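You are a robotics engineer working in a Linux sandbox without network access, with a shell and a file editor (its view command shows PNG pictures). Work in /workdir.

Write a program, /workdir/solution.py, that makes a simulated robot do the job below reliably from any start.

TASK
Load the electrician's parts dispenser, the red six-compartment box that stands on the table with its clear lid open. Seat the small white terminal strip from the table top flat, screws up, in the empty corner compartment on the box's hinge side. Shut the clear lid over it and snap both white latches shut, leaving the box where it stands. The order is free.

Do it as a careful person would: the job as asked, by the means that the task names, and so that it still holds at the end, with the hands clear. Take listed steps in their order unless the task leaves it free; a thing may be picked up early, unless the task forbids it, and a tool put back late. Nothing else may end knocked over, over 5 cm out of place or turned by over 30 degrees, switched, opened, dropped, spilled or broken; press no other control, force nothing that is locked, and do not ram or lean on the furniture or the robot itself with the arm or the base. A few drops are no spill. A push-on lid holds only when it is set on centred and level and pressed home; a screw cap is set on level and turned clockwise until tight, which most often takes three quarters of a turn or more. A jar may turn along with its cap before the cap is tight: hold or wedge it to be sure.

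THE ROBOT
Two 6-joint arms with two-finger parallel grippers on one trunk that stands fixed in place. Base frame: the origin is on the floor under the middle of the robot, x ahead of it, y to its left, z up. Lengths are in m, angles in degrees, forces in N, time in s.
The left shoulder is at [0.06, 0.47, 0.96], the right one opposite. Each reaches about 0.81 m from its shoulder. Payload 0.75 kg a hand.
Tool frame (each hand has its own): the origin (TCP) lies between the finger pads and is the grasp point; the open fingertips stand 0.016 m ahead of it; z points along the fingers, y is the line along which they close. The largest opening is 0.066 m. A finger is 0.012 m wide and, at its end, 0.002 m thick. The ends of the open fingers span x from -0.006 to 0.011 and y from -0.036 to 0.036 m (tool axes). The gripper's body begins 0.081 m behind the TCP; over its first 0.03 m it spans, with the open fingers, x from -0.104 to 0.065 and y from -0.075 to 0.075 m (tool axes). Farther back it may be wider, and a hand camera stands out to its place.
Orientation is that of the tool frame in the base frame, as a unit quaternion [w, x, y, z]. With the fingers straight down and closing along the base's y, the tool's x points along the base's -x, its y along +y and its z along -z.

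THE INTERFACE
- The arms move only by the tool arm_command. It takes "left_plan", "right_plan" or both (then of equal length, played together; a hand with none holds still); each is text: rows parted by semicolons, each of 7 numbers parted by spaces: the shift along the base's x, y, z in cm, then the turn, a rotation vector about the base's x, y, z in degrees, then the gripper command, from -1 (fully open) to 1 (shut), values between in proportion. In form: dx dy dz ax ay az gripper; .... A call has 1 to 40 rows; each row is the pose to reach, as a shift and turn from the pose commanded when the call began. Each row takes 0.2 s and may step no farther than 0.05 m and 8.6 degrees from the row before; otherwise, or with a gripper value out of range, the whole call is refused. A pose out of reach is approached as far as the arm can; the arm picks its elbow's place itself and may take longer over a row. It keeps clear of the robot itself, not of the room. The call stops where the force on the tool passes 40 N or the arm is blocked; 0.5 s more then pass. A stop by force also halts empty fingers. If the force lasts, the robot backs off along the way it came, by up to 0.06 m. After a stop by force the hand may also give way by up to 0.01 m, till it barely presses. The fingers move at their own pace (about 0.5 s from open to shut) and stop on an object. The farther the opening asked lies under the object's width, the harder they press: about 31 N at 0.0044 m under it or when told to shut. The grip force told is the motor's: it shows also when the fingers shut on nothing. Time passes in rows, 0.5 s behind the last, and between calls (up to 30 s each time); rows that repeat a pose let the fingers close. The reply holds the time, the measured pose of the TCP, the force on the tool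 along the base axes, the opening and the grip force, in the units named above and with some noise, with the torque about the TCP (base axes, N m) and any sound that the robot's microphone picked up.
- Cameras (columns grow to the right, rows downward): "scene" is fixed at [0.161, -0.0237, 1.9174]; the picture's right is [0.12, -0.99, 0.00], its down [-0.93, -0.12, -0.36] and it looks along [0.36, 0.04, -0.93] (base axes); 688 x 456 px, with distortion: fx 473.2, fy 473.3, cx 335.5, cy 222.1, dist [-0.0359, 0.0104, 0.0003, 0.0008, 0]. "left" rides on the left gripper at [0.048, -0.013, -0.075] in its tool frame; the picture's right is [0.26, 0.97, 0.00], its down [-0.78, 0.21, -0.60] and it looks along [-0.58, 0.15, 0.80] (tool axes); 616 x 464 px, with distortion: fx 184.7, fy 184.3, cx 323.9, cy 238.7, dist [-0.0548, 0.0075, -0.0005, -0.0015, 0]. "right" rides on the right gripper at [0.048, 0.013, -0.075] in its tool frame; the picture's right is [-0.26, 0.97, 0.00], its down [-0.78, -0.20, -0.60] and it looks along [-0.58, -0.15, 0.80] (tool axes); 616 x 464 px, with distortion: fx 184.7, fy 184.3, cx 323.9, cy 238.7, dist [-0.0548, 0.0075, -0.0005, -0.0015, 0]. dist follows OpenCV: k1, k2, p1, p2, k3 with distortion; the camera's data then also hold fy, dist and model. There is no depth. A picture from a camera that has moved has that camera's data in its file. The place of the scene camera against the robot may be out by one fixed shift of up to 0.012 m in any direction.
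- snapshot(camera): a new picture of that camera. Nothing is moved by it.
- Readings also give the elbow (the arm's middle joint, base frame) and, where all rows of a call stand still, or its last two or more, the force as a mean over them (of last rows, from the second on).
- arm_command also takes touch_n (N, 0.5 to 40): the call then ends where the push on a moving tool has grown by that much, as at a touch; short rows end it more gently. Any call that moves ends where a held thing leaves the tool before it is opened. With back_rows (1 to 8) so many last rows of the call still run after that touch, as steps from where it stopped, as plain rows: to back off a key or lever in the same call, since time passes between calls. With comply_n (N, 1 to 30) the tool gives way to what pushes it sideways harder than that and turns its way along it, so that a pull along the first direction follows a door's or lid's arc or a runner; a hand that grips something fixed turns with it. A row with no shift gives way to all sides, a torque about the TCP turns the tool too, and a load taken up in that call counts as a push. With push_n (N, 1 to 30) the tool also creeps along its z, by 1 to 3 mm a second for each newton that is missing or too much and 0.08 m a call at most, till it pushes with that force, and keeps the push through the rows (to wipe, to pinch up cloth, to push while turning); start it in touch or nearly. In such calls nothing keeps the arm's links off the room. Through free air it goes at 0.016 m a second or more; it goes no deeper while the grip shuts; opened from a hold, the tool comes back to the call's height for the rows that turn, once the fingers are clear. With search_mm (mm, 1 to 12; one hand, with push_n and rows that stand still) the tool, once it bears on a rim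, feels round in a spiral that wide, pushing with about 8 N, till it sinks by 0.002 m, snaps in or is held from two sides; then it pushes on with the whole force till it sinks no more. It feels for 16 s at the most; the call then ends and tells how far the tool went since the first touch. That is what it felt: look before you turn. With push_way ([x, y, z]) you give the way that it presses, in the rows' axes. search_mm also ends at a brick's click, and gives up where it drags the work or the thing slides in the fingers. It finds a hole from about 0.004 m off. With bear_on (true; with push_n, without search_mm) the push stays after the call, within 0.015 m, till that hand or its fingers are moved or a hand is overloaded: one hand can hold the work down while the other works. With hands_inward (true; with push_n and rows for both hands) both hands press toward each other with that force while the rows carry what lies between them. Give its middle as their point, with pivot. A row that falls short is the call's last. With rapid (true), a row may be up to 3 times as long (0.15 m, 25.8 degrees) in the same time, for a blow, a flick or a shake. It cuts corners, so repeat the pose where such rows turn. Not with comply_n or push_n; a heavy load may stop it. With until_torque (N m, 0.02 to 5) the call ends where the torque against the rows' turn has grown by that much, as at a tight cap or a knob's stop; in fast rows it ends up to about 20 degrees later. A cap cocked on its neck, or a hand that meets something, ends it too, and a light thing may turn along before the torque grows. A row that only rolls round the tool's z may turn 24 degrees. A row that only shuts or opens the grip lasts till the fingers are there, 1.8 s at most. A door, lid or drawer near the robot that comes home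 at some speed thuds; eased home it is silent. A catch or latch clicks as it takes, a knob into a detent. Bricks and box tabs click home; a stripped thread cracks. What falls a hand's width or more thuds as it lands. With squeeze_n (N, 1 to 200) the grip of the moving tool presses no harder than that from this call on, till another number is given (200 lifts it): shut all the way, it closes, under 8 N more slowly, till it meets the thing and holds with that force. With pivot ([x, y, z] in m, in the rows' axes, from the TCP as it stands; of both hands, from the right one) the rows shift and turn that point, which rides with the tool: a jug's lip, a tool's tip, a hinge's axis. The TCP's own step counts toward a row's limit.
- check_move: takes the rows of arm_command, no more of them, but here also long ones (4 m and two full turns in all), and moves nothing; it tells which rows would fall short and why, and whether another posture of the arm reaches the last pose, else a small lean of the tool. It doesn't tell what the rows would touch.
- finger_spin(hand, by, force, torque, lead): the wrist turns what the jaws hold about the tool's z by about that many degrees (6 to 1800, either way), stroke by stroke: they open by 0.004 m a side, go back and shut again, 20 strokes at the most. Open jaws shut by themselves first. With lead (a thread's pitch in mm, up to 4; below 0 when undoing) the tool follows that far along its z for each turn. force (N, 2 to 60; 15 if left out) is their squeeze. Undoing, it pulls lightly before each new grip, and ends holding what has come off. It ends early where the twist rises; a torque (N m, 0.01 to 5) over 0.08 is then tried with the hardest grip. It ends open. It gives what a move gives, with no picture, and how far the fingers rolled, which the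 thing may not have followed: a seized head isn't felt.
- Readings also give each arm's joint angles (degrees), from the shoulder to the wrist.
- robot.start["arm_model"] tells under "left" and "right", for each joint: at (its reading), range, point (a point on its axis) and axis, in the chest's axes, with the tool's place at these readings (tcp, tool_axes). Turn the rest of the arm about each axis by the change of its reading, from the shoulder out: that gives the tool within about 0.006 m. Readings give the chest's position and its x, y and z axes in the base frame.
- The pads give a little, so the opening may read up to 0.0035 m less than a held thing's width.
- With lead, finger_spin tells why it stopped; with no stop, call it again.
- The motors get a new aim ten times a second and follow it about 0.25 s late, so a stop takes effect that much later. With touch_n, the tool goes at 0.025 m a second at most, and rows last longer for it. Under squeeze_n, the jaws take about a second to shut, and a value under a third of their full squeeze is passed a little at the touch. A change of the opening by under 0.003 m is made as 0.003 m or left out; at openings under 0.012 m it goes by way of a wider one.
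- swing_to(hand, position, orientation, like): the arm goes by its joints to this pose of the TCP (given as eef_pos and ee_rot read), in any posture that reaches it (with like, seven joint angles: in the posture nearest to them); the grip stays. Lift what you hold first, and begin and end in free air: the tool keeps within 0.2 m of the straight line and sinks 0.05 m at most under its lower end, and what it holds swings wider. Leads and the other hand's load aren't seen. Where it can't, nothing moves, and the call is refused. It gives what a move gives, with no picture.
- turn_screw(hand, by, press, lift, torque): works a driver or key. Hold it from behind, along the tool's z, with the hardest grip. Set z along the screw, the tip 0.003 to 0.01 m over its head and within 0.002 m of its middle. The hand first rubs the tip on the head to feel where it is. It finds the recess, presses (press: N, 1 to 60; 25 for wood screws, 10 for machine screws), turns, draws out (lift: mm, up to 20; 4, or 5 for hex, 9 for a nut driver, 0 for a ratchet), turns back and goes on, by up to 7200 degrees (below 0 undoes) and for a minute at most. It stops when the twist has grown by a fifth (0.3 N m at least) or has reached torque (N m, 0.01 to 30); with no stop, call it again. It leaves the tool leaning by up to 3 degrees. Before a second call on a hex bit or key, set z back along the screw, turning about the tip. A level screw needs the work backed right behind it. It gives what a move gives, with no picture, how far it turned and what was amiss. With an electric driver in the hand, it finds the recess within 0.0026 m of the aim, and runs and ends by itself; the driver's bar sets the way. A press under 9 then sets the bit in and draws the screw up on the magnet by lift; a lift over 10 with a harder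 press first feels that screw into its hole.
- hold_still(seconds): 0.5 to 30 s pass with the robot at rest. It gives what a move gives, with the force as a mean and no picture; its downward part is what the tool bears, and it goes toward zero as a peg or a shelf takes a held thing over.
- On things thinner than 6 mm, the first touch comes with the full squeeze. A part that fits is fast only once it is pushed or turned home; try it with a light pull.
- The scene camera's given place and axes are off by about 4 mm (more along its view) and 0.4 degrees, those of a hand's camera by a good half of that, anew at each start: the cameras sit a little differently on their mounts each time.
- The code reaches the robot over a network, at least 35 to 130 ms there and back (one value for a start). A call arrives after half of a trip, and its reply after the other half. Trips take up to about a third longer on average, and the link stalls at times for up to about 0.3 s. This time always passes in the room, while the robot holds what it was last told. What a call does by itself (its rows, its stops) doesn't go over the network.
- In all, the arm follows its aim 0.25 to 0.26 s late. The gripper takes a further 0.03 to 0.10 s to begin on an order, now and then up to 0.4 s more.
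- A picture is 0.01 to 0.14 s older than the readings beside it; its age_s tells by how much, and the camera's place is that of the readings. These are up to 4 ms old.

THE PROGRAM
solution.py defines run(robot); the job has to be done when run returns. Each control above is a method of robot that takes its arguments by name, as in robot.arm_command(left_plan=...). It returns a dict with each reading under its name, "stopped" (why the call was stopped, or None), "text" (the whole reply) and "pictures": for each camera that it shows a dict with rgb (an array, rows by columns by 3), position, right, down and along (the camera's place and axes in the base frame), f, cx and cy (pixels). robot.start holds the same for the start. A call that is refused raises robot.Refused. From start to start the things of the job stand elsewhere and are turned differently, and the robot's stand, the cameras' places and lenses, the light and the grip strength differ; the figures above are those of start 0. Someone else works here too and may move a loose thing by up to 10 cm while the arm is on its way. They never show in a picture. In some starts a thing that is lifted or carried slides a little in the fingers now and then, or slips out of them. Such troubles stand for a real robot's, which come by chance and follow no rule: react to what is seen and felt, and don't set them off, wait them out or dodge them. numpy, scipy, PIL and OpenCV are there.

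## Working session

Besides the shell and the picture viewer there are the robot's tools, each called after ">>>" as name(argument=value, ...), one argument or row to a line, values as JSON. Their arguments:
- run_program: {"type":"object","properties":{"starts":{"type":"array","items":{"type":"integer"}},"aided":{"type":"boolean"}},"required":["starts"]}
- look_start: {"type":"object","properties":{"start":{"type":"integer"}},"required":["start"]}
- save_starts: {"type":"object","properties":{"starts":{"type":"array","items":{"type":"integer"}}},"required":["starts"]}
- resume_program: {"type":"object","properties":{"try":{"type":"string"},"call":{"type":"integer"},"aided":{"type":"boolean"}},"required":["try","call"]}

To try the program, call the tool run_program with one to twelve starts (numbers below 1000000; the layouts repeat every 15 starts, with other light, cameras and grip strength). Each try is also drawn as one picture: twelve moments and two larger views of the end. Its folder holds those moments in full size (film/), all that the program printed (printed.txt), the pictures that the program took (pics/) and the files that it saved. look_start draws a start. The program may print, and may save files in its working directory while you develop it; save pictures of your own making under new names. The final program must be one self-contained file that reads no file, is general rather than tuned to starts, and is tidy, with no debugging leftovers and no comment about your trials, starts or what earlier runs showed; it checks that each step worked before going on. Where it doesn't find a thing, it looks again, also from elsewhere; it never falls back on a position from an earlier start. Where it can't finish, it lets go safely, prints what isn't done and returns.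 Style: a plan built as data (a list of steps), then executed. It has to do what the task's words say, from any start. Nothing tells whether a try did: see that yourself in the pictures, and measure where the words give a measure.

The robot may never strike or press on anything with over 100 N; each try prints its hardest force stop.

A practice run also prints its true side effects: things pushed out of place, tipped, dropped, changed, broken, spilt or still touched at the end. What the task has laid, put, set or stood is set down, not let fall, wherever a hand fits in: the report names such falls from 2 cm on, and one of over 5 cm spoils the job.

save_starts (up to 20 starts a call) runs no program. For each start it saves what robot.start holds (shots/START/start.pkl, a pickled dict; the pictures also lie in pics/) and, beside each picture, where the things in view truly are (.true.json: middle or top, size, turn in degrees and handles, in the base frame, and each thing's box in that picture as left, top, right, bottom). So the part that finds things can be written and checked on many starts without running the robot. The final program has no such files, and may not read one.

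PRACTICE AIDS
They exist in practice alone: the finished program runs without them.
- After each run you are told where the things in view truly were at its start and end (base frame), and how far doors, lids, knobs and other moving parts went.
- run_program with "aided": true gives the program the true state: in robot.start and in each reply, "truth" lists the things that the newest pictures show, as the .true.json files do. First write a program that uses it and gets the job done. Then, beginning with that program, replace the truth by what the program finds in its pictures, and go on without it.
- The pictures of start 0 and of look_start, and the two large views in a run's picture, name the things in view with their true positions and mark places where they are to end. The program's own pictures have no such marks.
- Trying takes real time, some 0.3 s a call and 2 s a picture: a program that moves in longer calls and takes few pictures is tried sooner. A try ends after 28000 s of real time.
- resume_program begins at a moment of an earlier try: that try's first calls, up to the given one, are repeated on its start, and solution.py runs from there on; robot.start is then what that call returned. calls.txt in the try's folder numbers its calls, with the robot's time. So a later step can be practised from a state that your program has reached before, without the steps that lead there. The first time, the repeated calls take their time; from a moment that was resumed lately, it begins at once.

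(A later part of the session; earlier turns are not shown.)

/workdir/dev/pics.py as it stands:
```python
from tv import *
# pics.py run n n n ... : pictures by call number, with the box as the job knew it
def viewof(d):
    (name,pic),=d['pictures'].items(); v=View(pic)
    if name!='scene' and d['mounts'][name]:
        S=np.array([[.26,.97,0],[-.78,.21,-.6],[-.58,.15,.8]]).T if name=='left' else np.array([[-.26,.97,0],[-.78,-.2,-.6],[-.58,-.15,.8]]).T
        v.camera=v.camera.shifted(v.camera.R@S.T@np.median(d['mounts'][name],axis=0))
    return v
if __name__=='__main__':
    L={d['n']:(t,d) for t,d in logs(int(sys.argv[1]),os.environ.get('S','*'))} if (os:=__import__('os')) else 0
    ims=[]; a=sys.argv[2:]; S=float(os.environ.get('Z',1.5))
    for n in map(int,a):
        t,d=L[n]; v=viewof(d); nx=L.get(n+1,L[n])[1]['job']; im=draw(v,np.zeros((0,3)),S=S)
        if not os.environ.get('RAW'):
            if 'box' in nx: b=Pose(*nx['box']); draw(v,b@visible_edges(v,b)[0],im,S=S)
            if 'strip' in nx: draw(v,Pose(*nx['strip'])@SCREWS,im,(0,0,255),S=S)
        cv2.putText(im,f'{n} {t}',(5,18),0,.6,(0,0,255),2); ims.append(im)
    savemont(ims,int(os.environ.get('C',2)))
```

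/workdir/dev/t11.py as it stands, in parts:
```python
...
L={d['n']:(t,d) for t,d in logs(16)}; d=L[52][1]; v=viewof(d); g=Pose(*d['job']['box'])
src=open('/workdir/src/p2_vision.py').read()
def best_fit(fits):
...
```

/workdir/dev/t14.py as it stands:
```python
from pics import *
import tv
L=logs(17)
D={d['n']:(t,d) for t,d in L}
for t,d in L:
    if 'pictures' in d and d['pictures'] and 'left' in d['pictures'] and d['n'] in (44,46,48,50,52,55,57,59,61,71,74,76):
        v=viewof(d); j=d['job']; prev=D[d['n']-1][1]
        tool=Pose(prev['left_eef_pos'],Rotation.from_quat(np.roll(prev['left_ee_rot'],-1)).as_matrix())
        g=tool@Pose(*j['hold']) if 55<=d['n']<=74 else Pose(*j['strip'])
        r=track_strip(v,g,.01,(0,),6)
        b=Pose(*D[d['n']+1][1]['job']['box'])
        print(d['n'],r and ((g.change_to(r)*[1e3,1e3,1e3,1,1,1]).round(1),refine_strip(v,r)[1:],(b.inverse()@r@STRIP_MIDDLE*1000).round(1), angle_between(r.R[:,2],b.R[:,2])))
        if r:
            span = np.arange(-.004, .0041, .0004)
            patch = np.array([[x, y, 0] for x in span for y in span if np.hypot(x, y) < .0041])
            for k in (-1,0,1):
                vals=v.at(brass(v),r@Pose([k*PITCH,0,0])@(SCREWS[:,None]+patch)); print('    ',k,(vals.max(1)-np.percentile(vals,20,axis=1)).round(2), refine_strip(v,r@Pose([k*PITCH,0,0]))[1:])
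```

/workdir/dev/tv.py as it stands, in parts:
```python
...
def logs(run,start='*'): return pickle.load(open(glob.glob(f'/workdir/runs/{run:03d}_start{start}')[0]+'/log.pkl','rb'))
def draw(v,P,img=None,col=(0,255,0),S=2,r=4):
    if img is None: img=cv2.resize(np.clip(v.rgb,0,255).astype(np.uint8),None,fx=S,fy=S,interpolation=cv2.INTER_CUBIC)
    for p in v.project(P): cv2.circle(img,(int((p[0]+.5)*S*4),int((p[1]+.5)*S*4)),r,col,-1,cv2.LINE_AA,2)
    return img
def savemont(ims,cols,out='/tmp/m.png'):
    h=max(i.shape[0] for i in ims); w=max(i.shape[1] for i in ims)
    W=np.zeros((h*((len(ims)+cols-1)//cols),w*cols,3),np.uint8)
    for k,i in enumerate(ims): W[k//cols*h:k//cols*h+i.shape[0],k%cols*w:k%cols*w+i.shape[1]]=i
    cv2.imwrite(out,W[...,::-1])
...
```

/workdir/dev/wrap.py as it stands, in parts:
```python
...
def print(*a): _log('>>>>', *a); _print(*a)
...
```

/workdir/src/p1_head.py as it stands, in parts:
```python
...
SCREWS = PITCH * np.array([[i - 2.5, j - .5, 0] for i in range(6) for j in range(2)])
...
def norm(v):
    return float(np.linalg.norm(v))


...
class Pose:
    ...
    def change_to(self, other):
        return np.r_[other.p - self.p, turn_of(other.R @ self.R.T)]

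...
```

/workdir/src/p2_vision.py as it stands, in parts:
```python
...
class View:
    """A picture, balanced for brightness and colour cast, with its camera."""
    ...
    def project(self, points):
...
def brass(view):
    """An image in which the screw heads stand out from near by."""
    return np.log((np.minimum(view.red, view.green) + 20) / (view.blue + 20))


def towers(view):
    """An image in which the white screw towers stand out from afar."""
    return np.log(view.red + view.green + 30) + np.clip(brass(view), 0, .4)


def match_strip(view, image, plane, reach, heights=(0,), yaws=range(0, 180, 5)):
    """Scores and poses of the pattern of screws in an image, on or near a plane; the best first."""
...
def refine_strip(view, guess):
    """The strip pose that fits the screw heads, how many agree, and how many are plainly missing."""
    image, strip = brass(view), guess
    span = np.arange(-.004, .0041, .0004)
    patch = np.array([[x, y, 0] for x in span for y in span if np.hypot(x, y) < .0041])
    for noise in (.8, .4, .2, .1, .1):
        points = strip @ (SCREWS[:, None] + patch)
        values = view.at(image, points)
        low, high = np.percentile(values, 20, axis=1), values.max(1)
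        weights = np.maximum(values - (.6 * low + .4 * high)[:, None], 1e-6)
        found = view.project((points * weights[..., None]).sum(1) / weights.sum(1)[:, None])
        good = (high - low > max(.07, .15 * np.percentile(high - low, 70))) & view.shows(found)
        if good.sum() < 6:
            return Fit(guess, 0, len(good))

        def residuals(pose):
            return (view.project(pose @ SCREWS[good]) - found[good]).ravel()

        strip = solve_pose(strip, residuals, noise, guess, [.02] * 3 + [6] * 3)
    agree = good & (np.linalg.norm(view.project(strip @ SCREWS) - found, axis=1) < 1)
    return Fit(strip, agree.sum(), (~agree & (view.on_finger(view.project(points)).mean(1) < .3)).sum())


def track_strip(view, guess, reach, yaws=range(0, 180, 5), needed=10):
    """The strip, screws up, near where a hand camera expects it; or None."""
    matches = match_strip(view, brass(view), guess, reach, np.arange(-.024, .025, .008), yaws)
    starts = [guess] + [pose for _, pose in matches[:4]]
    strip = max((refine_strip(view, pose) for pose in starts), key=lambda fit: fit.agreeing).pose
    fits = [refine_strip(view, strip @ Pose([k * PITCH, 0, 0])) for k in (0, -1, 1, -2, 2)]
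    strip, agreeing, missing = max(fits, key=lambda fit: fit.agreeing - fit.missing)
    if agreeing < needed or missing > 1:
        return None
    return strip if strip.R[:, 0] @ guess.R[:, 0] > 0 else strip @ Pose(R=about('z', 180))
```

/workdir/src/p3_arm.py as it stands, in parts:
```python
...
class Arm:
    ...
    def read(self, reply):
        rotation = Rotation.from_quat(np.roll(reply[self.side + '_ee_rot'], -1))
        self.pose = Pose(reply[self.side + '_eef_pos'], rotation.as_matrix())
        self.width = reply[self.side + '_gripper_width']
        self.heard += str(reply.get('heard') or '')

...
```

```bash
cd /workdir; grep -n "" runs/019_start1/trace.txt | sed -n '/shut_lid>grip/,$p' | cut -d: -f2- | grep -v miss | sed 's/strip \[.*//; s/  */ /g' | cut -c1-200
```

```text
83 shut_lid>grip l 111.3 [0.5958 0.1202 0.9718] w 0.0439 0.0 Fz 1.2 
84 shut_lid>travel>swing l 113.1 [0.2861 0.3285 1.169 ] w 0.0439 0.0 Fz 7.9 
85 shut_lid>travel>swing l 114.9 [0.3219 0.4794 1.1701] w 0.0439 0.0 Fz -7.5 
86 shut_lid>travel>swing l 116.9 [0.64 0.3269 1.0861] w 0.0439 0.0 Fz -4.9 
 track_box (([-9.3,3.2,-18.9,1.,2.7,-0.1]),([194,55]),([4.6,6.5,-0.5])) 0.6s
88 shut_lid>follow l 118.6 [0.6466 0.3168 1.0506] w 0.0439 0.1 Fz 4.3 
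 track_box (([-0.5,-1.9,-0.4,-0.2,-0.1,-0.]),([195,53]),([4.4,6.4,-0.6])) 0.6s
90 shut_lid>follow l 120.3 [0.6501 0.2955 1.0336] w 0.0439 0.1 Fz 4.7 
 track_box (([0.1,-1.2,0.9,-0.2,-0.2,-0.4]),([194,52]),([4.2,6.2,-1.])) 0.5s
92 shut_lid>follow l 122.3 [0.6622 0.2641 1.0278] w 0.0439 0.0 Fz -2.9 
93 shut_lid>follow l 123.9 [0.6389 0.2651 1.0287] w 0.0241 0.6 Fz 0.1 | box [0.584 0.176 0.928] [1.8 2.7 0. ] ang 85.8,45.5,45.3 
 track_box (([-3.,-1.7,1.1,2.,-3.6,-0.3]),([191,49]),([6.3,2.6,-1.1])) 0.6s
95 shut_lid>follow l 126.7 [0.5938 0.2616 1.0285] w 0.0238 0.4 Fz 0.1 | box [0.583 0.174 0.927] [3.2 0. 0. ] ang 66.5,45.6,45.3 
 track_box (([-3.3,-1.8,-0.4,1.3,-1.8,-0.7]),([232,32]),([7.6,0.8,-1.6])) 0.5s
97 shut_lid>follow l 129.4 [0.5558 0.259 1.0069] w 0.0238 0.1 Fz -2.1 | box [0.583 0.174 0.927] [3.2 0. 0. ] ang 45.7,45.6,45.3 
 track_box (([-2.,-2.7,-0.1,-0.3,0.1,-0.5]),([255,28]),([7.3,0.8,-2.1])) 0.5s
99 shut_lid>follow l 132.2 [0.5279 0.2643 0.953 ] w 0.0238 0.1 Fz 5.0 | box [0.583 0.174 0.927] [3.2 0. 0. ] ang 7.6,45.6,45.3 
101 shut_lid>follow l 135.1 [0.5271 0.3022 0.9576] w 0.0238 0.0 Fz -6.2 thud | box [0.583 0.174 0.927] [3.2 0. 0. ] ang -0.0,45.6,45.4 
103 shut_lid>follow l 136.8 [0.4967 0.3201 1.0407] w 0.0238 0.0 Fz -9.1 
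105 snap_latch>grip l 138.6 [0.4963 0.3208 1.0419] w 0.0653 0.1 Fz -8.6 
106 snap_latch>travel>swing l 140.7 [0.3247 0.4786 1.1643] w 0.0653 0.0 Fz -7.9 
107 snap_latch>travel>swing l 143.0 [0.2685 0.3078 1.1677] w 0.0653 0.1 Fz 4.6 
108 snap_latch>travel>swing l 145.1 [0.4684 0.1361 0.9707] w 0.0653 0.1 Fz 5.7 
109 snap_latch>follow l 146.1 [0.4661 0.1371 0.9575] w 0.0653 0.0 Fz 6.2 
 track_box (([13.2,-1.2,20.2,-0.3,-3.3,0.4]),([189,60]),([7.1,-2.4,-1.5])) 0.6s
111 snap_latch>follow l 148.0 [0.4892 0.1232 0.9477] w 0.0653 0.0 Fz 0.0 
 track_box (([-0.6,-1.3,0.3,-0.,-0.1,-0.2]),([185,78]),([7.1,-2.5,-1.7])) 0.4s
113 snap_latch>follow l 149.8 [0.4983 0.1136 0.9293] w 0.0653 0.0 Fz 0.8 
 track_box (([-1.,-1.,0.3,0.2,-0.2,0.1]),([154,111]),([7.2,-2.7,-1.6])) 0.5s
115 snap_latch>follow l 151.5 [0.5002 0.1112 0.9262] w 0.0657 0.6 Fz 5.4 | box [0.584 0.173 0.927] [ 3.2 -0. 0.5] ang -0.0,45.6,45.4 
116 snap_latch>follow l 152.5 [0.5004 0.1109 0.926 ] w 0.066 1.4 Fz 7.7 | box [0.584 0.173 0.927] [ 3.2 -0. 0.5] ang -0.0,45.6,45.4 
 track_box (([1.4,-2.,0.,-0.1,0.,0.3]),([171,96]),([7.1,-2.7,-1.2])) 0.6s
118 snap_latch>follow l 154.3 [0.5048 0.1078 0.9276] w 0.0584 1.2 Fz 8.8 | box [0.585 0.17 0.927] [ 3.2 -0. 0.5] ang -0.0,45.6,43.3 
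119 snap_latch>follow l 155.2 [0.5066 0.1084 0.9299] w 0.0561 2.2 Fz 6.4 | box [0.585 0.17 0.928] [ 3.2 -0. 0.5] ang -0.0,45.6,35.3 
120 snap_latch>follow l 156.2 [0.5082 0.1092 0.9322] w 0.0525 1.7 Fz 7.0 | box [0.585 0.169 0.927] [3.2 0. 0. ] ang -0.0,45.6,25.5 
121 snap_latch>follow l 157.1 [0.5103 0.1097 0.9333] w 0.0498 1.7 Fz 11.8 | box [0.585 0.168 0.927] [3.3 0. 0. ] ang -0.0,45.6,18.8 
122 snap_latch>follow l 158.1 [0.512 0.1097 0.9342] w 0.0465 2.3 Fz 14.2 | box [0.585 0.168 0.927] [3.2 0. 0. ] ang -0.0,45.6,7.8 
123 snap_latch>follow l 159.1 [0.513 0.1099 0.9353] w 0.0449 4.5 Fz 13.9 | box [0.584 0.168 0.927] [3.2 0. 0. ] ang -0.0,45.6,6.9 
124 snap_latch>follow l 160.2 [0.514 0.1093 0.9354] w 0.0436 12.0 Fz 12.9 | box [0.585 0.167 0.927] [2.8 0.2 0. ] ang -0.0,45.6,5.1 
125 snap_latch>follow l 161.4 [0.5141 0.1083 0.936 ] w 0.038 5.3 Fz 14.1 click | box [0.586 0.167 0.927] [2.8 0.2 0. ] ang -0.0,45.7,-0.0 
127 snap_latch>grip l 163.2 [0.5135 0.1068 0.9346] w 0.0502 0.0 Fz 18.5 | box [0.589 0.166 0.927] [2.8 0.3 1.4] ang -0.0,45.7,0.0 
128 snap_latch>follow l 164.0 [0.5149 0.1051 0.9357] w 0.0502 0.1 Fz -3.0 | box [0.59 0.165 0.927] [3.2 0.5 1.4] ang -0.0,45.7,0.0 
129 snap_latch>follow l 165.8 [0.5054 0.1196 0.9679] w 0.0502 0.0 Fz -6.2 | box [0.59 0.165 0.928] [3.3 0. 1.4] ang -0.0,45.7,0.0 
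 track_box (([8.1,-0.1,-3.2,0.2,0.3,1.6]),([167,76]),([7.4,-2.3,0.3])) 0.4s
131 snap_latch>grip l 167.9 [0.5057 0.1202 0.969 ] w 0.066 0.0 Fz -2.4 
132 snap_latch>travel>swing l 169.5 [0.2801 0.3189 1.1688] w 0.066 0.1 Fz 7.9 
133 snap_latch>travel>swing l 170.5 [0.3007 0.3617 1.1691] w 0.066 0.1 Fz -0.2 
134 snap_latch>travel>swing l 172.7 [0.4862 0.2498 0.9966] w 0.066 0.1 Fz 5.3 
135 snap_latch>follow l 173.6 [0.4842 0.2482 0.9866] w 0.066 0.0 Fz 7.1 
 track_box (([-4.9,-1.6,-7.6,-0.3,0.6,-0.8]),([206,84]),([7.1,-1.8,-0.6])) 0.3s
137 snap_latch>follow l 175.4 [0.4937 0.2396 0.9526] w 0.066 0.0 Fz 6.3 
 track_box (([-1.4,-3.,0.6,-0.1,0.2,-0.3]),([207,53]),([6.9,-1.6,-0.9])) 0.4s
139 snap_latch>follow l 177.1 [0.5033 0.2272 0.9364] w 0.066 0.0 Fz 2.5 
 track_box (([-0.5,-1.5,0.6,0.1,-0.,-0.1]),([185,67]),([7.,-1.6,-0.9])) 0.7s
141 snap_latch>follow l 179.2 [0.5048 0.2254 0.9309] w 0.066 0.0 Fz 4.8 | box [0.591 0.164 0.926] [2.3 0.4 1.4] ang -0.0,45.7,0.0 
142 snap_latch>follow l 180.0 [0.5056 0.2243 0.9307] w 0.066 0.0 Fz 6.7 | box [0.592 0.163 0.926] [2.3 0.4 1.4] ang -0.0,45.7,0.0 
 track_box (([1.6,-2.9,-1.2,-0.8,0.1,0.]),([184,62]),([6.2,-1.5,-0.9])) 0.4s
144 snap_latch>follow l 181.5 [0.5096 0.2206 0.9314] w 0.0584 0.9 Fz 8.6 | box [0.593 0.16 0.926] [1.8 0.2 1.9] ang -0.0,44.2,0.0 
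145 snap_latch>follow l 182.5 [0.5111 0.2213 0.9335] w 0.0564 2.1 Fz 7.1 | box [0.592 0.16 0.925] [2.3 0. 1.8] ang -0.0,36.3,0.0 
146 snap_latch>follow l 183.5 [0.5128 0.222 0.9359] w 0.0525 0.8 Fz 7.6 | box [0.592 0.159 0.925] [2.3 0.1 1.8] ang -0.0,26.1,0.0 
147 snap_latch>follow l 184.5 [0.5148 0.2221 0.9373] w 0.0492 1.2 Fz 10.8 | box [0.592 0.159 0.925] [2.3 0.1 1.8] ang -0.0,18.0,0.0 
148 snap_latch>follow l 185.4 [0.5157 0.2223 0.9381] w 0.0469 3.0 Fz 13.5 | box [0.592 0.159 0.925] [2.3 0.1 2.3] ang -0.0,8.1,0.0 
149 snap_latch>follow l 186.4 [0.5168 0.2222 0.9393] w 0.0446 4.3 Fz 13.8 | box [0.592 0.158 0.925] [2.3 0. 2.3] ang -0.0,7.1,0.0 
150 snap_latch>follow l 187.6 [0.5184 0.2215 0.9397] w 0.0436 12.2 Fz 14.2 | box [0.593 0.157 0.926] [1.4 0.8 2.3] ang -0.0,6.3,0.0 
151 snap_latch>follow l 188.8 [0.5188 0.2198 0.9396] w 0.0393 6.3 Fz 14.0 | box [0.596 0.156 0.925] [0.4 2.1 2.3] ang -0.0,6.9,0.0 
152 snap_latch>follow l 189.9 [0.519 0.2193 0.9395] w 0.0386 14.4 Fz 18.9 | box [0.595 0.156 0.925] [0.9 1.5 2.3] ang -0.0,6.1,0.0 
154 snap_latch>grip l 191.7 [0.5195 0.2192 0.9333] w 0.0505 0.1 Fz 12.5 | box [0.601 0.154 0.922] [-0. 0.2 2.3] ang -0.0,7.8,0.0 
155 snap_latch>follow l 192.4 [0.5197 0.219 0.9335] w 0.0502 0.1 Fz 1.5 
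156 snap_latch>follow l 194.1 [0.5132 0.2332 0.9713] w 0.0505 0.1 Fz -7.9 
 track_box (([12.6,-0.5,-8.5,-2.,-0.1,1.8]),([212,62]),([4.2,-1.5,0.9])) 0.4s
>>>> Could not snap the left latch: the latch did not click.
158 withdraw>park>travel>swing l 196.3 [0.3075 0.3718 1.1685] w 0.0505 0.1 Fz 7.9 
159 withdraw>park>travel>swing l 197.9 [0.2725 0.3129 1.1685] w 0.0505 0.1 Fz 10.3 
160 withdraw>park>travel>swing l 199.0 [0.3012 0.2913 1.2011] w 0.0505 0.1 Fz -12.9 
161 snap_latch>grip l 200.6 [0.3018 0.2906 1.2012] w 0.066 0.1 Fz -12.7 
162 snap_latch>travel>swing l 201.7 [0.2729 0.3116 1.1692] w 0.066 0.0 Fz 9.6 
163 snap_latch>travel>swing l 203.2 [0.3026 0.3658 1.1689] w 0.066 0.0 Fz 0.4 
164 snap_latch>travel>swing l 205.4 [0.4946 0.2427 0.977 ] w 0.066 0.1 Fz 5.7 
165 snap_latch>follow l 206.3 [0.4934 0.242 0.9661] w 0.066 0.0 Fz 5.0 
 track_box (([-2.9,-5.6,1.7,-0.5,-0.1,-0.8]),([189,93]),([3.7,-1.6,0.1])) 0.4s
167 snap_latch>follow l 208.1 [0.5023 0.2267 0.9418] w 0.066 0.0 Fz 1.1 
 track_box (([-0.7,-2.2,1.1,0.1,0.1,-0.1]),([182,82]),([3.8,-1.5,0.])) 0.4s
169 snap_latch>follow l 209.8 [0.5116 0.2165 0.9252] w 0.066 0.0 Fz 0.8 
 track_box (([-0.7,-1.3,1.1,-0.1,0.,-0.1]),([181,71]),([3.6,-1.5,-0.1])) 0.3s
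171 snap_latch>follow l 211.2 [0.5141 0.212 0.9228] w 0.066 0.0 Fz 7.1 | box [0.603 0.151 0.922] [-0. 0.2 2.3] ang -0.0,7.8,0.0 
172 snap_latch>follow l 212.0 [0.5144 0.2119 0.9225] w 0.066 0.0 Fz 9.7 | box [0.603 0.151 0.922] [-0. 0.3 2.3] ang -0.0,7.8,0.0 
 track_box (([2.6,-3.4,-0.3,0.1,0.,-0.]),([180,70]),([3.7,-1.5,-0.1])) 0.6s
174 snap_latch>follow l 213.7 [0.5206 0.2095 0.9241] w 0.0584 1.7 Fz 8.5 | box [0.606 0.147 0.922] [-0. 0.2 1.8] ang -0.0,7.8,0.0 
175 snap_latch>follow l 214.7 [0.5226 0.21 0.9266] w 0.0558 1.1 Fz 8.3 | box [0.606 0.148 0.922] [-0. 0.2 2.3] ang -0.0,7.8,0.0 
176 snap_latch>follow l 215.6 [0.5255 0.2098 0.929 ] w 0.0521 0.9 Fz 8.4 | box [0.606 0.147 0.922] [-0. 0.3 2.3] ang -0.0,7.8,0.0 
177 snap_latch>follow l 216.6 [0.5267 0.2108 0.9304] w 0.0495 1.2 Fz 11.5 | box [0.606 0.147 0.922] [-0. 0.2 2.3] ang -0.0,7.8,0.0 
178 snap_latch>follow l 217.6 [0.5278 0.211 0.9312] w 0.0472 2.2 Fz 14.5 | box [0.606 0.146 0.922] [-0. 0.2 2.3] ang -0.0,7.8,0.0 
179 snap_latch>follow l 218.6 [0.5294 0.2102 0.9322] w 0.0446 3.9 Fz 15.1 | box [0.605 0.145 0.922] [-0. 0.3 2.3] ang -0.0,7.4,0.0 
180 snap_latch>follow l 219.7 [0.5299 0.2102 0.9325] w 0.0436 11.7 Fz 14.3 | box [0.605 0.145 0.922] [-0. 0.3 2.3] ang -0.0,6.2,0.0 
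181 snap_latch>follow l 221.4 [0.5306 0.2089 0.9331] w 0.038 3.5 Fz 16.7 click | box [0.607 0.144 0.922] [-0. 0.2 2.3] ang -0.0,-0.0,0.0 
183 snap_latch>grip l 223.1 [0.5296 0.2084 0.9321] w 0.0498 0.0 Fz 15.8 | box [0.61 0.143 0.922] [-0. 0.3 1.4] ang -0.0,0.0,0.0 
184 snap_latch>follow l 224.1 [0.5306 0.2071 0.9327] w 0.0498 0.1 Fz 2.9 | box [0.611 0.142 0.922] [-0. 0.2 1.4] ang -0.0,0.0,0.0 
185 snap_latch>follow l 225.8 [0.5235 0.2234 0.9685] w 0.0498 0.1 Fz -8.9 | box [0.611 0.142 0.922] [-0. 0.2 1.8] ang -0.0,0.0,0.0 
 track_box (([10.8,-0.,-4.5,0.5,0.1,0.4]),([212,66]),([4.3,-1.3,0.2])) 0.6s
187 overview>park>travel>swing l 228.3 [0.3077 0.3722 1.1681] w 0.0498 0.1 Fz 7.5 
188 overview>park>travel>swing l 229.9 [0.273 0.3122 1.1681] w 0.0498 0.1 Fz 3.5 
189 overview>park>travel>swing l 231.0 [0.3008 0.2912 1.2013] w 0.0498 0.2 Fz -13.4 
```

```bash
cd /workdir; head -32 runs/019_start2/trace.txt | sed 's/  */ /g' | cut -c1-200
```

```text
 measure_mount [0.91.7-2.3] 0.2s
 measure_mount None 0.1s
3 check_cameras>calibrate>swing r 2.2 [ 0.4159 -0.4703 1.1987] w 0.0659 0.0 Fz -8.6 | box [0.536 0.073 0.929] [0. 5.9 0. ] ang 91.9,45.5,45.3 strip [ 0.457 -0.187 0.887] inbox [ -74. -260. -50.] y-127
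 measure_mount [-2.2-0.10.3] 0.2s
5 overview>park>travel>swing r 4.0 [ 0.3203 -0.4711 1.1722] w 0.0659 0.1 Fz -6.4 
6 overview>park>travel>swing r 5.0 [ 0.3038 -0.4699 1.1593] w 0.0659 0.0 Fz 10.5 
 contents -3.8 0.0s
 contents 39.7 0.0s
8 survey_corner>travel>swing l 7.0 [0.2328 0.2685 1.1687] w 0.0659 0.1 Fz 10.8 
9 survey_corner>travel>swing l 9.3 [0.2641 0.3013 1.1685] w 0.0659 0.0 Fz 10.6 
10 survey_corner>travel>swing l 11.2 [0.5366 0.0477 1.022 ] w 0.0659 0.1 Fz -5.1 
 track_box (([-0.5,1.,-5.8,0.6,-3.9,-0.8]),([234,18]),([-0.,7.8,0.4])) 0.5s
 track_strip None 1.6s
 seatings [(-36,37.0),(-34,37.5)] 0.1s
12 overview>park>travel>swing l 15.6 [0.2656 0.2997 1.1685] w 0.0659 0.0 Fz 9.6 
13 overview>park>travel>swing l 18.0 [0.233 0.269 1.1682] w 0.0659 0.1 Fz 10.6 
14 overview>park>travel>swing l 19.5 [0.2978 0.1929 1.2019] w 0.0659 0.2 Fz -18.4 
 staging_move ('right',180,0,([0.4127,-0.0846,0.8904]),-28) 1.0s
16 stage_strip>hover>travel>swing r 26.1 [ 0.3186 -0.4699 1.1708] w 0.0659 0.0 Fz -12.1 
17 stage_strip>hover>travel>swing r 27.6 [ 0.2712 -0.3197 1.1712] w 0.0659 0.2 Fz -10.8 
18 stage_strip>hover>travel>swing r 29.3 [ 0.4546 -0.1847 1.0029] w 0.0659 0.1 Fz -4.2 
19 stage_strip>hover>follow r 30.1 [ 0.4584 -0.1835 0.9964] w 0.0659 0.0 Fz -3.9 
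 miss [ 0.3 0.8 1. 0.3 -0.4 -0.2] q [ 36. 27. 64. 0. 89. -14.]
 track_strip None 2.3s
>>>> Could not lay the strip ready: the strip is not where it was.
21 withdraw>park>travel>swing r 34.3 [ 0.2779 -0.3149 1.1677] w 0.0659 0.1 Fz 7.4 
22 withdraw>park>travel>swing r 35.8 [ 0.3259 -0.4691 1.1678] w 0.0659 0.0 Fz 9.7 
23 withdraw>park>travel>swing r 36.7 [ 0.3037 -0.4694 1.1594] w 0.0659 0.1 Fz 10.3 
25 survey_corner>travel>swing l 39.0 [0.2329 0.2686 1.1691] w 0.0659 0.2 Fz 10.9 
26 survey_corner>travel>swing l 41.4 [0.264 0.3011 1.1686] w 0.0659 0.0 Fz 9.2 
27 survey_corner>travel>swing l 43.3 [0.5371 0.0482 1.0223] w 0.0659 0.2 Fz -3.6 
 track_box (([-0.2,1.,-5.8,0.7,-4.1,-0.7]),([235,19]),([0.1,7.6,0.5])) 0.4s
```

```bash
cd /workdir; sed -n '/^113 snap/,/^129 snap/p' runs/019_start1/trace.txt | grep miss | sed 's/  */ /g'; cd dev; S=1 RAW=1 Z=1 C=3 python3 pics.py 19 100 102 110 117 126 130 153 157 186
```

```text
 miss [ 1.1 -1. 1. -0.3 -0.1 0.1] q [ 38. 24. 88. 4. 35. 116.]
 miss [ 0.6 0.7 4.8 -0.4 -0.3 -0. ] q [ 39. 25. 87. 3. 34. 117.]
 miss [ 0.8 0.4 4.6 -0.4 -0.4 -0. ] q [ 39. 25. 87. 3. 34. 117.]
 miss [-0. 0.1 4.2 -0.1 -0.4 0. ] q [ 39. 26. 85. 3. 35. 118.]
 miss [ 0.3 1. 3.7 -0.2 -0.3 -0. ] q [ 38. 27. 82. 6. 41. 116.]
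 miss [ 0.2 2.2 3.3 -0.2 -0.3 0.1] q [ 37. 29. 78. 8. 47. 116.]
 miss [ 0.6 3. 2.4 0.3 -0.2 -0.2] q [ 36. 31. 74. 10. 52. 115.]
 miss [ 0.5 3.2 2. 0. 0.1 -0.1] q [ 35. 32. 71. 11. 55. 115.]
 miss [-0.3 3.6 1.9 0.4 -0.2 -0. ] q [ 35. 33. 69. 11. 58. 116.]
 miss [-0.4 3.1 1.4 0.1 0.3 -0.1] q [ 35. 34. 67. 12. 60. 116.]
 miss [-0.3 2.1 2. 0.3 0. -0.1] q [ 35. 34. 67. 12. 60. 116.]
 miss [ 1.4 -1.7 1.1 -0.1 -0.2 0.5] q [ 35. 34. 66. 12. 60. 117.]
```

View /tmp/m.png

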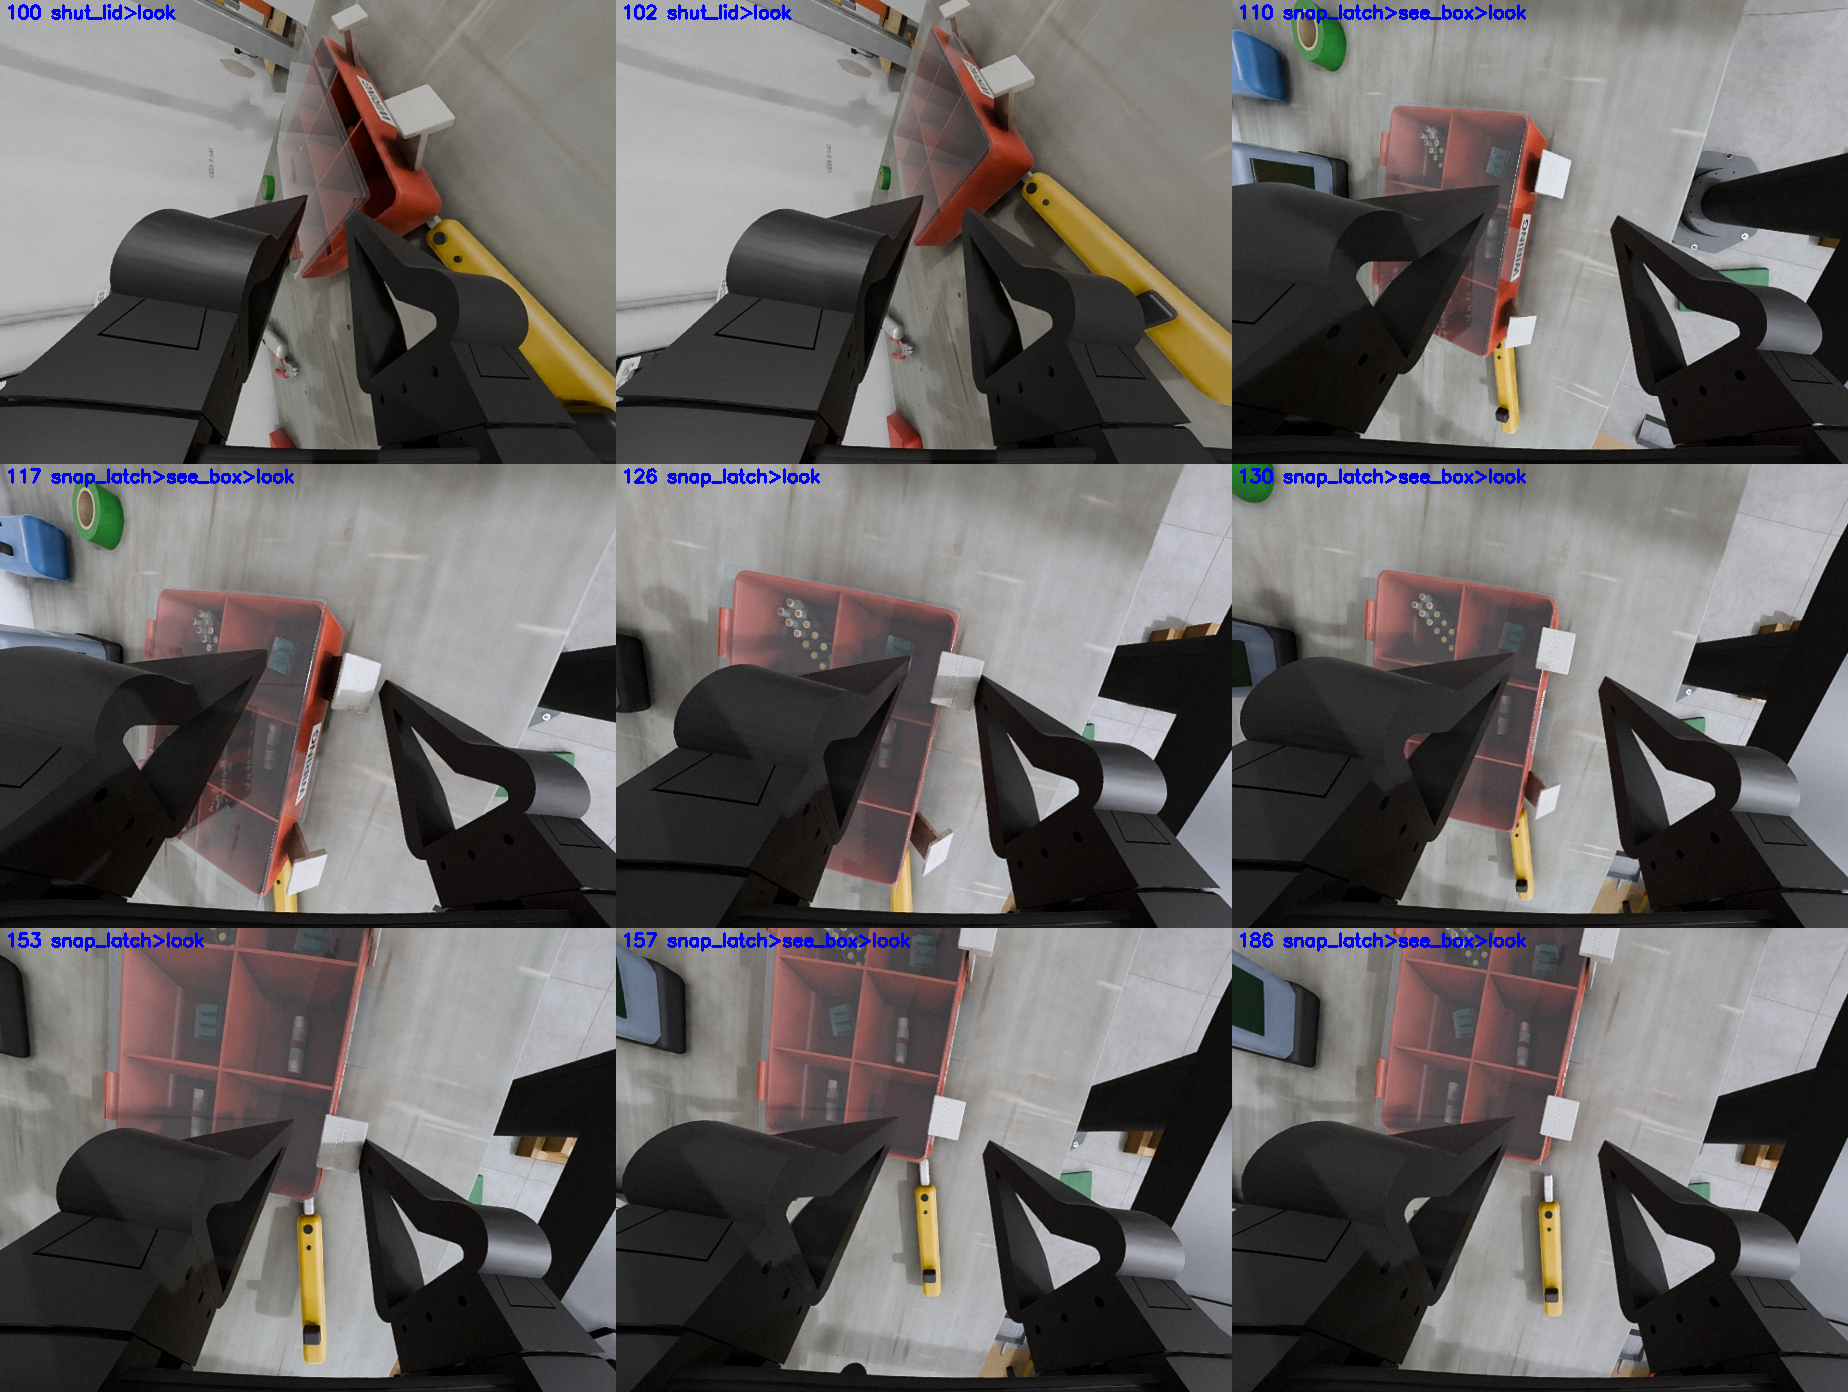

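```bash
cd /workdir/dev; cat > t15.py <<'E'
from pics import *
run,st,n=map(int,sys.argv[1:4])
D={d['n']:(t,d) for t,d in logs(run,st)}
t,d=D[n]; v=viewof(d); g=Pose(*d['job']['strip'])
m=match_strip(v,brass(v),g,.05,np.arange(-.024,.025,.008))
for s,p in m[:5]: print(round(s,2),(g.change_to(p)*[1e3,1e3,1e3,1,1,1]).round(1),refine_strip(v,p)[1:])
im=draw(v,g@SCREWS,S=4,r=5,col=(0,0,255)); draw(v,m[0][1]@SCREWS,im,S=4,r=5)
c=(v.project(g.p)*4).astype(int); b=cv2.resize(np.clip(brass(v)*200+80,0,255).astype(np.uint8),None,fx=4,fy=4)
sl=np.s_[max(c[1]-250,0):c[1]+250,max(c[0]-300,0):c[0]+300]
savemont([im[sl],np.dstack([b]*3)[sl]],2)
E
python3 t15.py 19 2 20
```

```text
0.44 [  9.  -86.9  -8.    0.    0.   30. ] (np.int64(2), np.int64(10))
0.44 [  8.8 -83.5   8.    0.    0.   45. ] (np.int64(1), np.int64(8))
0.44 [ 10.2 -83.5   8.    0.    0.   50. ] (np.int64(3), np.int64(7))
0.43 [  7.5 -84.    8.    0.    0.   40. ] (np.int64(2), np.int64(8))
0.43 [  7.6 -85.    0.    0.    0.   35. ] (np.int64(1), np.int64(9))
```

View /tmp/m.png

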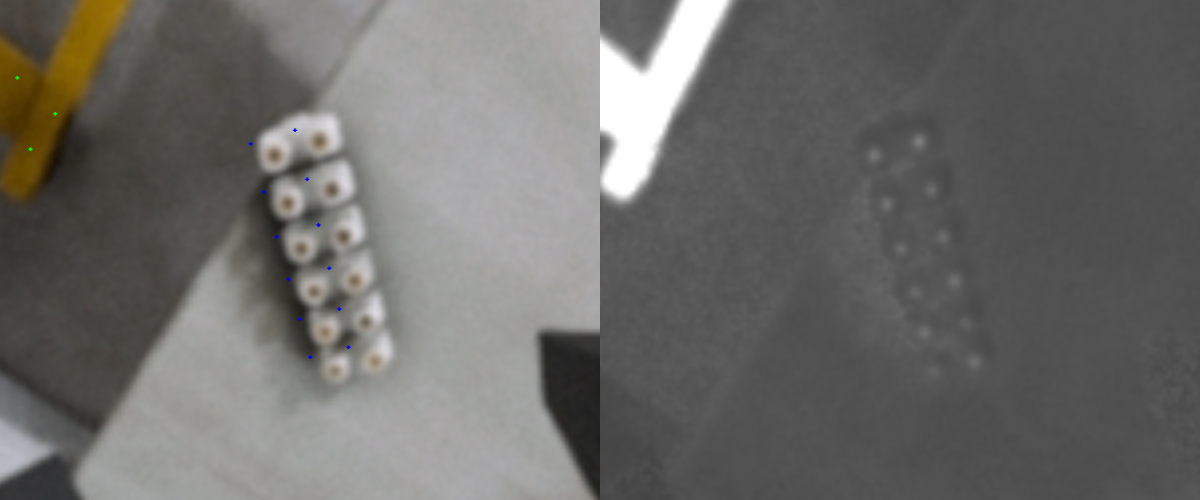

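```bash
cd /workdir/dev; cat > mkset.py <<'E'
from pics import *
# collects hand pictures in which the strip was sought: (tag, picture, mount-corrected camera, guess, result)
S=[]
for f in sorted(glob.glob('/workdir/runs/0*/log.pkl')):
    r=int(f.split('/')[-2][:3])
    if r<int(sys.argv[1]): continue
    L=pickle.load(open(f,'rb'))
    for i,(t,d) in enumerate(L[:-1]):
        if d.get('pictures') and 'see_strip' in t and 'strip' in d['job']:
            v=viewof(d); nx=L[i+1][1]['job'].get('strip')
            S.append((f"{f.split('/')[-2]}:{d['n']}",'hover' in t or 'take' not in t,list(d['pictures'].values())[0],(v.camera.p,v.camera.R),d['job']['strip'],nx))
pickle.dump(S,open('/tmp/set.pkl','wb')); print(len(S),sum(s[1] for s in S))
E
python3 mkset.py 16
cat > t16.py <<'E'
from pics import *
import tv
S=[s for s in pickle.load(open('/tmp/set.pkl','rb')) if s[1]]
rng=np.random.default_rng(0)
def mk(s,blur,noise):
    p=dict(s[2]); im=p['rgb'].astype(np.float32)
    if blur: im=cv2.GaussianBlur(im,(0,0),blur)
    p['rgb']=np.clip(im+rng.normal(0,noise,im.shape),0,255); v=View(p); v.camera=Pose(*s[3]); return v
def band(im): return cv2.GaussianBlur(im,(0,0),.8)-cv2.GaussianBlur(im,(0,0),3.5)
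def heads(v): return np.minimum(3*band(brass(v)),-band(np.log(v.blue+20)))
def heads2(v): return np.maximum(heads(v),0)
for s in S[::3]+S[-1:]:
  for blur,noise in ((0,0),(.8,3)):
    v=mk(s,blur,noise); g=Pose(*s[4]); out=[]
    for im in (brass(v),3*brass(v),towers(v),2*heads(v),3*heads2(v)):
        m=match_strip(v,im,g,.05,(-.008,0,.008),range(-10,11,5))
        out.append(f"{m[0][0]:.2f}/{norm(m[0][1].p-g.p)*1e3:3.0f}")
    print(s[0],blur,out)
E
python3 t16.py
```

```text
47 23
016_start1:14 0 ['0.66/ 10', '0.71/ 10', '0.84/  5', '0.51/ 14', '0.44/ 10']
016_start1:14 0.8 ['0.65/ 10', '0.72/ 10', '0.85/  5', '0.51/ 15', '0.34/112']
016_start1:41 0 ['0.67/ 13', '0.73/ 13', '0.82/ 13', '0.54/ 14', '0.47/107']
016_start1:41 0.8 ['0.64/ 13', '0.72/ 13', '0.82/ 13', '0.54/ 14', '0.47/119']
017_start1:18 0 ['0.67/  2', '0.72/  2', '0.80/  0', '0.57/ 12', '0.38/ 84']
017_start1:18 0.8 ['0.63/  2', '0.67/  2', '0.81/  0', '0.53/ 12', '0.41/ 89']
017_start1:46 0 ['0.72/  1', '0.76/  1', '0.84/  0', '0.59/ 97', '0.64/  1']
017_start1:46 0.8 ['0.70/  1', '0.76/  1', '0.84/  1', '0.59/ 97', '0.43/ 86']
018_start1:35 0 ['0.67/  9', '0.71/  9', '0.82/  3', '0.51/ 18', '0.52/  2']
018_start1:35 0.8 ['0.66/  9', '0.70/  9', '0.83/  3', '0.56/ 90', '0.51/ 90']
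019_start1:16 0 ['0.62/  9', '0.66/  9', '0.85/  6', '0.57/ 14', '0.38/ 13']
019_start1:16 0.8 ['0.60/  9', '0.65/  9', '0.85/  6', '0.55/ 17', '0.41/119']
019_start1:44 0 ['0.64/ 12', '0.69/ 12', '0.82/ 13', '0.53/ 17', '0.47/ 11']
019_start1:44 0.8 ['0.63/ 12', '0.70/ 13', '0.83/ 13', '0.56/ 17', '0.36/119']
019_start2:37 0 ['0.33/  8', '0.47/ 16', '0.79/  7', '0.61/ 10', '0.37/  9']
019_start2:37 0.8 ['0.35/ 12', '0.45/116', '0.80/  7', '0.59/ 10', '0.40/  7']
019_start2:54 0 ['0.34/  7', '0.49/ 15', '0.83/ 10', '0.61/ 16', '0.41/ 14']
019_start2:54 0.8 ['0.36/  8', '0.50/ 15', '0.83/ 10', '0.61/ 16', '0.45/ 14']
```

```bash
cd /workdir; python3 - <<'E'
p='src/p2_vision.py'; s=open(p).read()
s=s.replace("max(.07, .15 * np.percentile","max(.05, .15 * np.percentile")
s=s.replace("matches = match_strip(view, brass(view), guess, reach,","matches = match_strip(view, towers(view), guess, reach,")
s=s.replace("missing > 1:","missing > 3:")
open(p,'w').write(s)
E
cd dev; cat > t16.py <<'E'
from pics import *
import tv
S=[s for s in pickle.load(open('/tmp/set.pkl','rb'))]
rng=np.random.default_rng(0)
def mk(s,blur,noise):
    p=dict(s[2]); im=p['rgb'].astype(np.float32)
    if blur: im=cv2.GaussianBlur(im,(0,0),blur)
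    p['rgb']=np.clip(im+rng.normal(0,noise,im.shape),0,255); v=View(p); v.camera=Pose(*s[3]); return v
for s in S[::4]+S[-3:]:
  out=[]
  for blur,noise in ((0,0),(.8,2),(1.3,3)):
    v=mk(s,blur,noise); g=Pose(*s[4]); r=track_strip(v,g,.05 if s[1] else .015,range(-10,11,5),8)
    ref=Pose(*s[5]) if s[5] else g
    out.append(r and f"{(ref.change_to(r)*[1e3,1e3,1e3,1,1,1]).round().astype(int)}{np.array(refine_strip(v,r)[1:])}")
  print(s[0],*out)
E
python3 t16.py;  python3 t14.py | grep -v '^  '
```

```text
016_start1:14 [0 0 0 0 0 0][12  0] [0 0 0 0 0 0][12  0] [ 0  0  2 -2  4  0][12  0]
016_start1:22 [0 0 0 0 0 0][12  0] [0 0 0 0 1 0][12  0] [ 0  0  0 -1 -2  0][12  0]
016_start1:45 [0 0 0 0 0 0][12  0] [ 0  0  0  0 -1  0][12  0] [ 0  0  0  0 -1  0][12  0]
017_start1:18 [0 0 0 0 0 0][12  0] [ 0  1 -2  2  0  0][12  0] [ 0  2 -6  6  2 -1][10  2]
017_start1:36 [ 0  0  0 -1  1  0][12  0] [ 0  0 -1  1  0  0][12  0] [ 0  0  1  1 -5  0][12  0]
017_start1:50 [0 0 0 0 0 0][12  0] [0 0 0 1 0 0][12  0] [ 0  0  0 -1 -1  0][12  0]
018_start1:20 [0 0 0 0 0 0][12  0] [0 0 0 0 0 0][12  0] [ 0  0  0 -1 -2  0][12  0]
018_start1:43 [0 0 0 0 0 0][11  1] [ 0  0 -1 -3  3  0][11  1] [ 0  0 -2 -1  5  0][12  0]
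018_start1:51 [0 0 0 0 0 0][12  0] [0 0 0 0 1 0][12  0] [0 0 0 0 1 0][12  0]
019_start1:22 [0 0 0 0 0 0][12  0] [0 0 0 0 0 0][12  0] [0 0 0 0 0 0][12  0]
019_start1:46 [0 0 0 0 0 0][12  0] [ 0  0  0  0 -2  0][12  0] [ 0  0  0  0 -9  0][12  0]
019_start2:20 [-2  6  5  6  2  1][12  0] [-2  5  7 -1 -3  1][12  0] [-13  -9  -3   4  -4   2][8 3]
019_start2:20 [-2  6  5  6  2  1][12  0] [-7 -2  1  2 -3  0][12  0] None
019_start2:37 [-2  6  4  5  1  1][12  0] [-2  6  6  1  2  1][11  1] None
019_start2:54 [-2  5  5  5  3  1][12  0] [-2  5  9 -2  2  1][11  1] [-6 -2  5 -4 -2 -1][7 2]
44 (array([ 5.6,  7.7, -8.6,  2.9, -3.6, -1.5]), (np.int64(12), np.int64(0)), array([-116.5, -177.4,  -46.9]), 8.296907804042105)
46 (array([-0.4, -0.8,  1.3,  1.8,  0.4, -0.1]), (np.int64(12), np.int64(0)), array([-117.1, -177.9,  -45.6]), 7.962998997520127)
48 (array([-1.6, -2.4,  1. , -1. , -0.2, -0.1]), (np.int64(12), np.int64(0)), array([-118.7, -180.3,  -44.6]), 8.07761086444717)
50 (array([-1.6, -1.5,  0.4, -0.3,  0.4, -0.1]), (np.int64(12), np.int64(0)), array([-120.4, -181.8,  -44.3]), 7.652992900821194)
52 (array([-1. , -1.2,  0.7,  0.2, -0.5, -0.1]), (np.int64(12), np.int64(0)), array([-121.3, -182.9,  -43.5]), 8.10972616184453)
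55 (array([ 1.4, -0.3, -1.7, -3. , -2.7,  0.2]), (np.int64(11), np.int64(1)), array([ 24.6, -56.7,  46.3]), 14.215509179238666)
57 (array([ 0.8, -0.4, -1.8, -2.7, -2.7,  0.2]), (np.int64(11), np.int64(1)), array([ 37.1, -66.2,  27. ]), 14.328895156071933)
59 (array([ 1.1, -0.3, -2.1, -2.9, -2.6,  0.2]), (np.int64(11), np.int64(1)), array([ 37.5, -66.9,  18.2]), 13.782509705911067)
61 (array([ 0.7, -0.4, -1.8, -2.2, -2.6,  0.1]), (np.int64(11), np.int64(1)), array([ 37.9, -66.7,  11.4]), 13.41607495947609)
71 (array([ 0.7, -0.6, -1.7, -1.5, -2.3,  0.3]), (np.int64(12), np.int64(0)), array([ 36.5, -67.1, -23.2]), 13.057467623703808)
74 (array([ 5.1, -0.7, -7. ,  8.3, 10.2, -1.3]), (np.int64(12), np.int64(0)), array([ 37.8, -67.1, -29.1]), 0.16192416371610557)
76 (array([ 5.8,  3.9, -8.2,  8.3, 10.3, -1.3]), (np.int64(12), np.int64(0)), array([ 36.6, -68.7, -29.4]), 0.3783091100581226)
```

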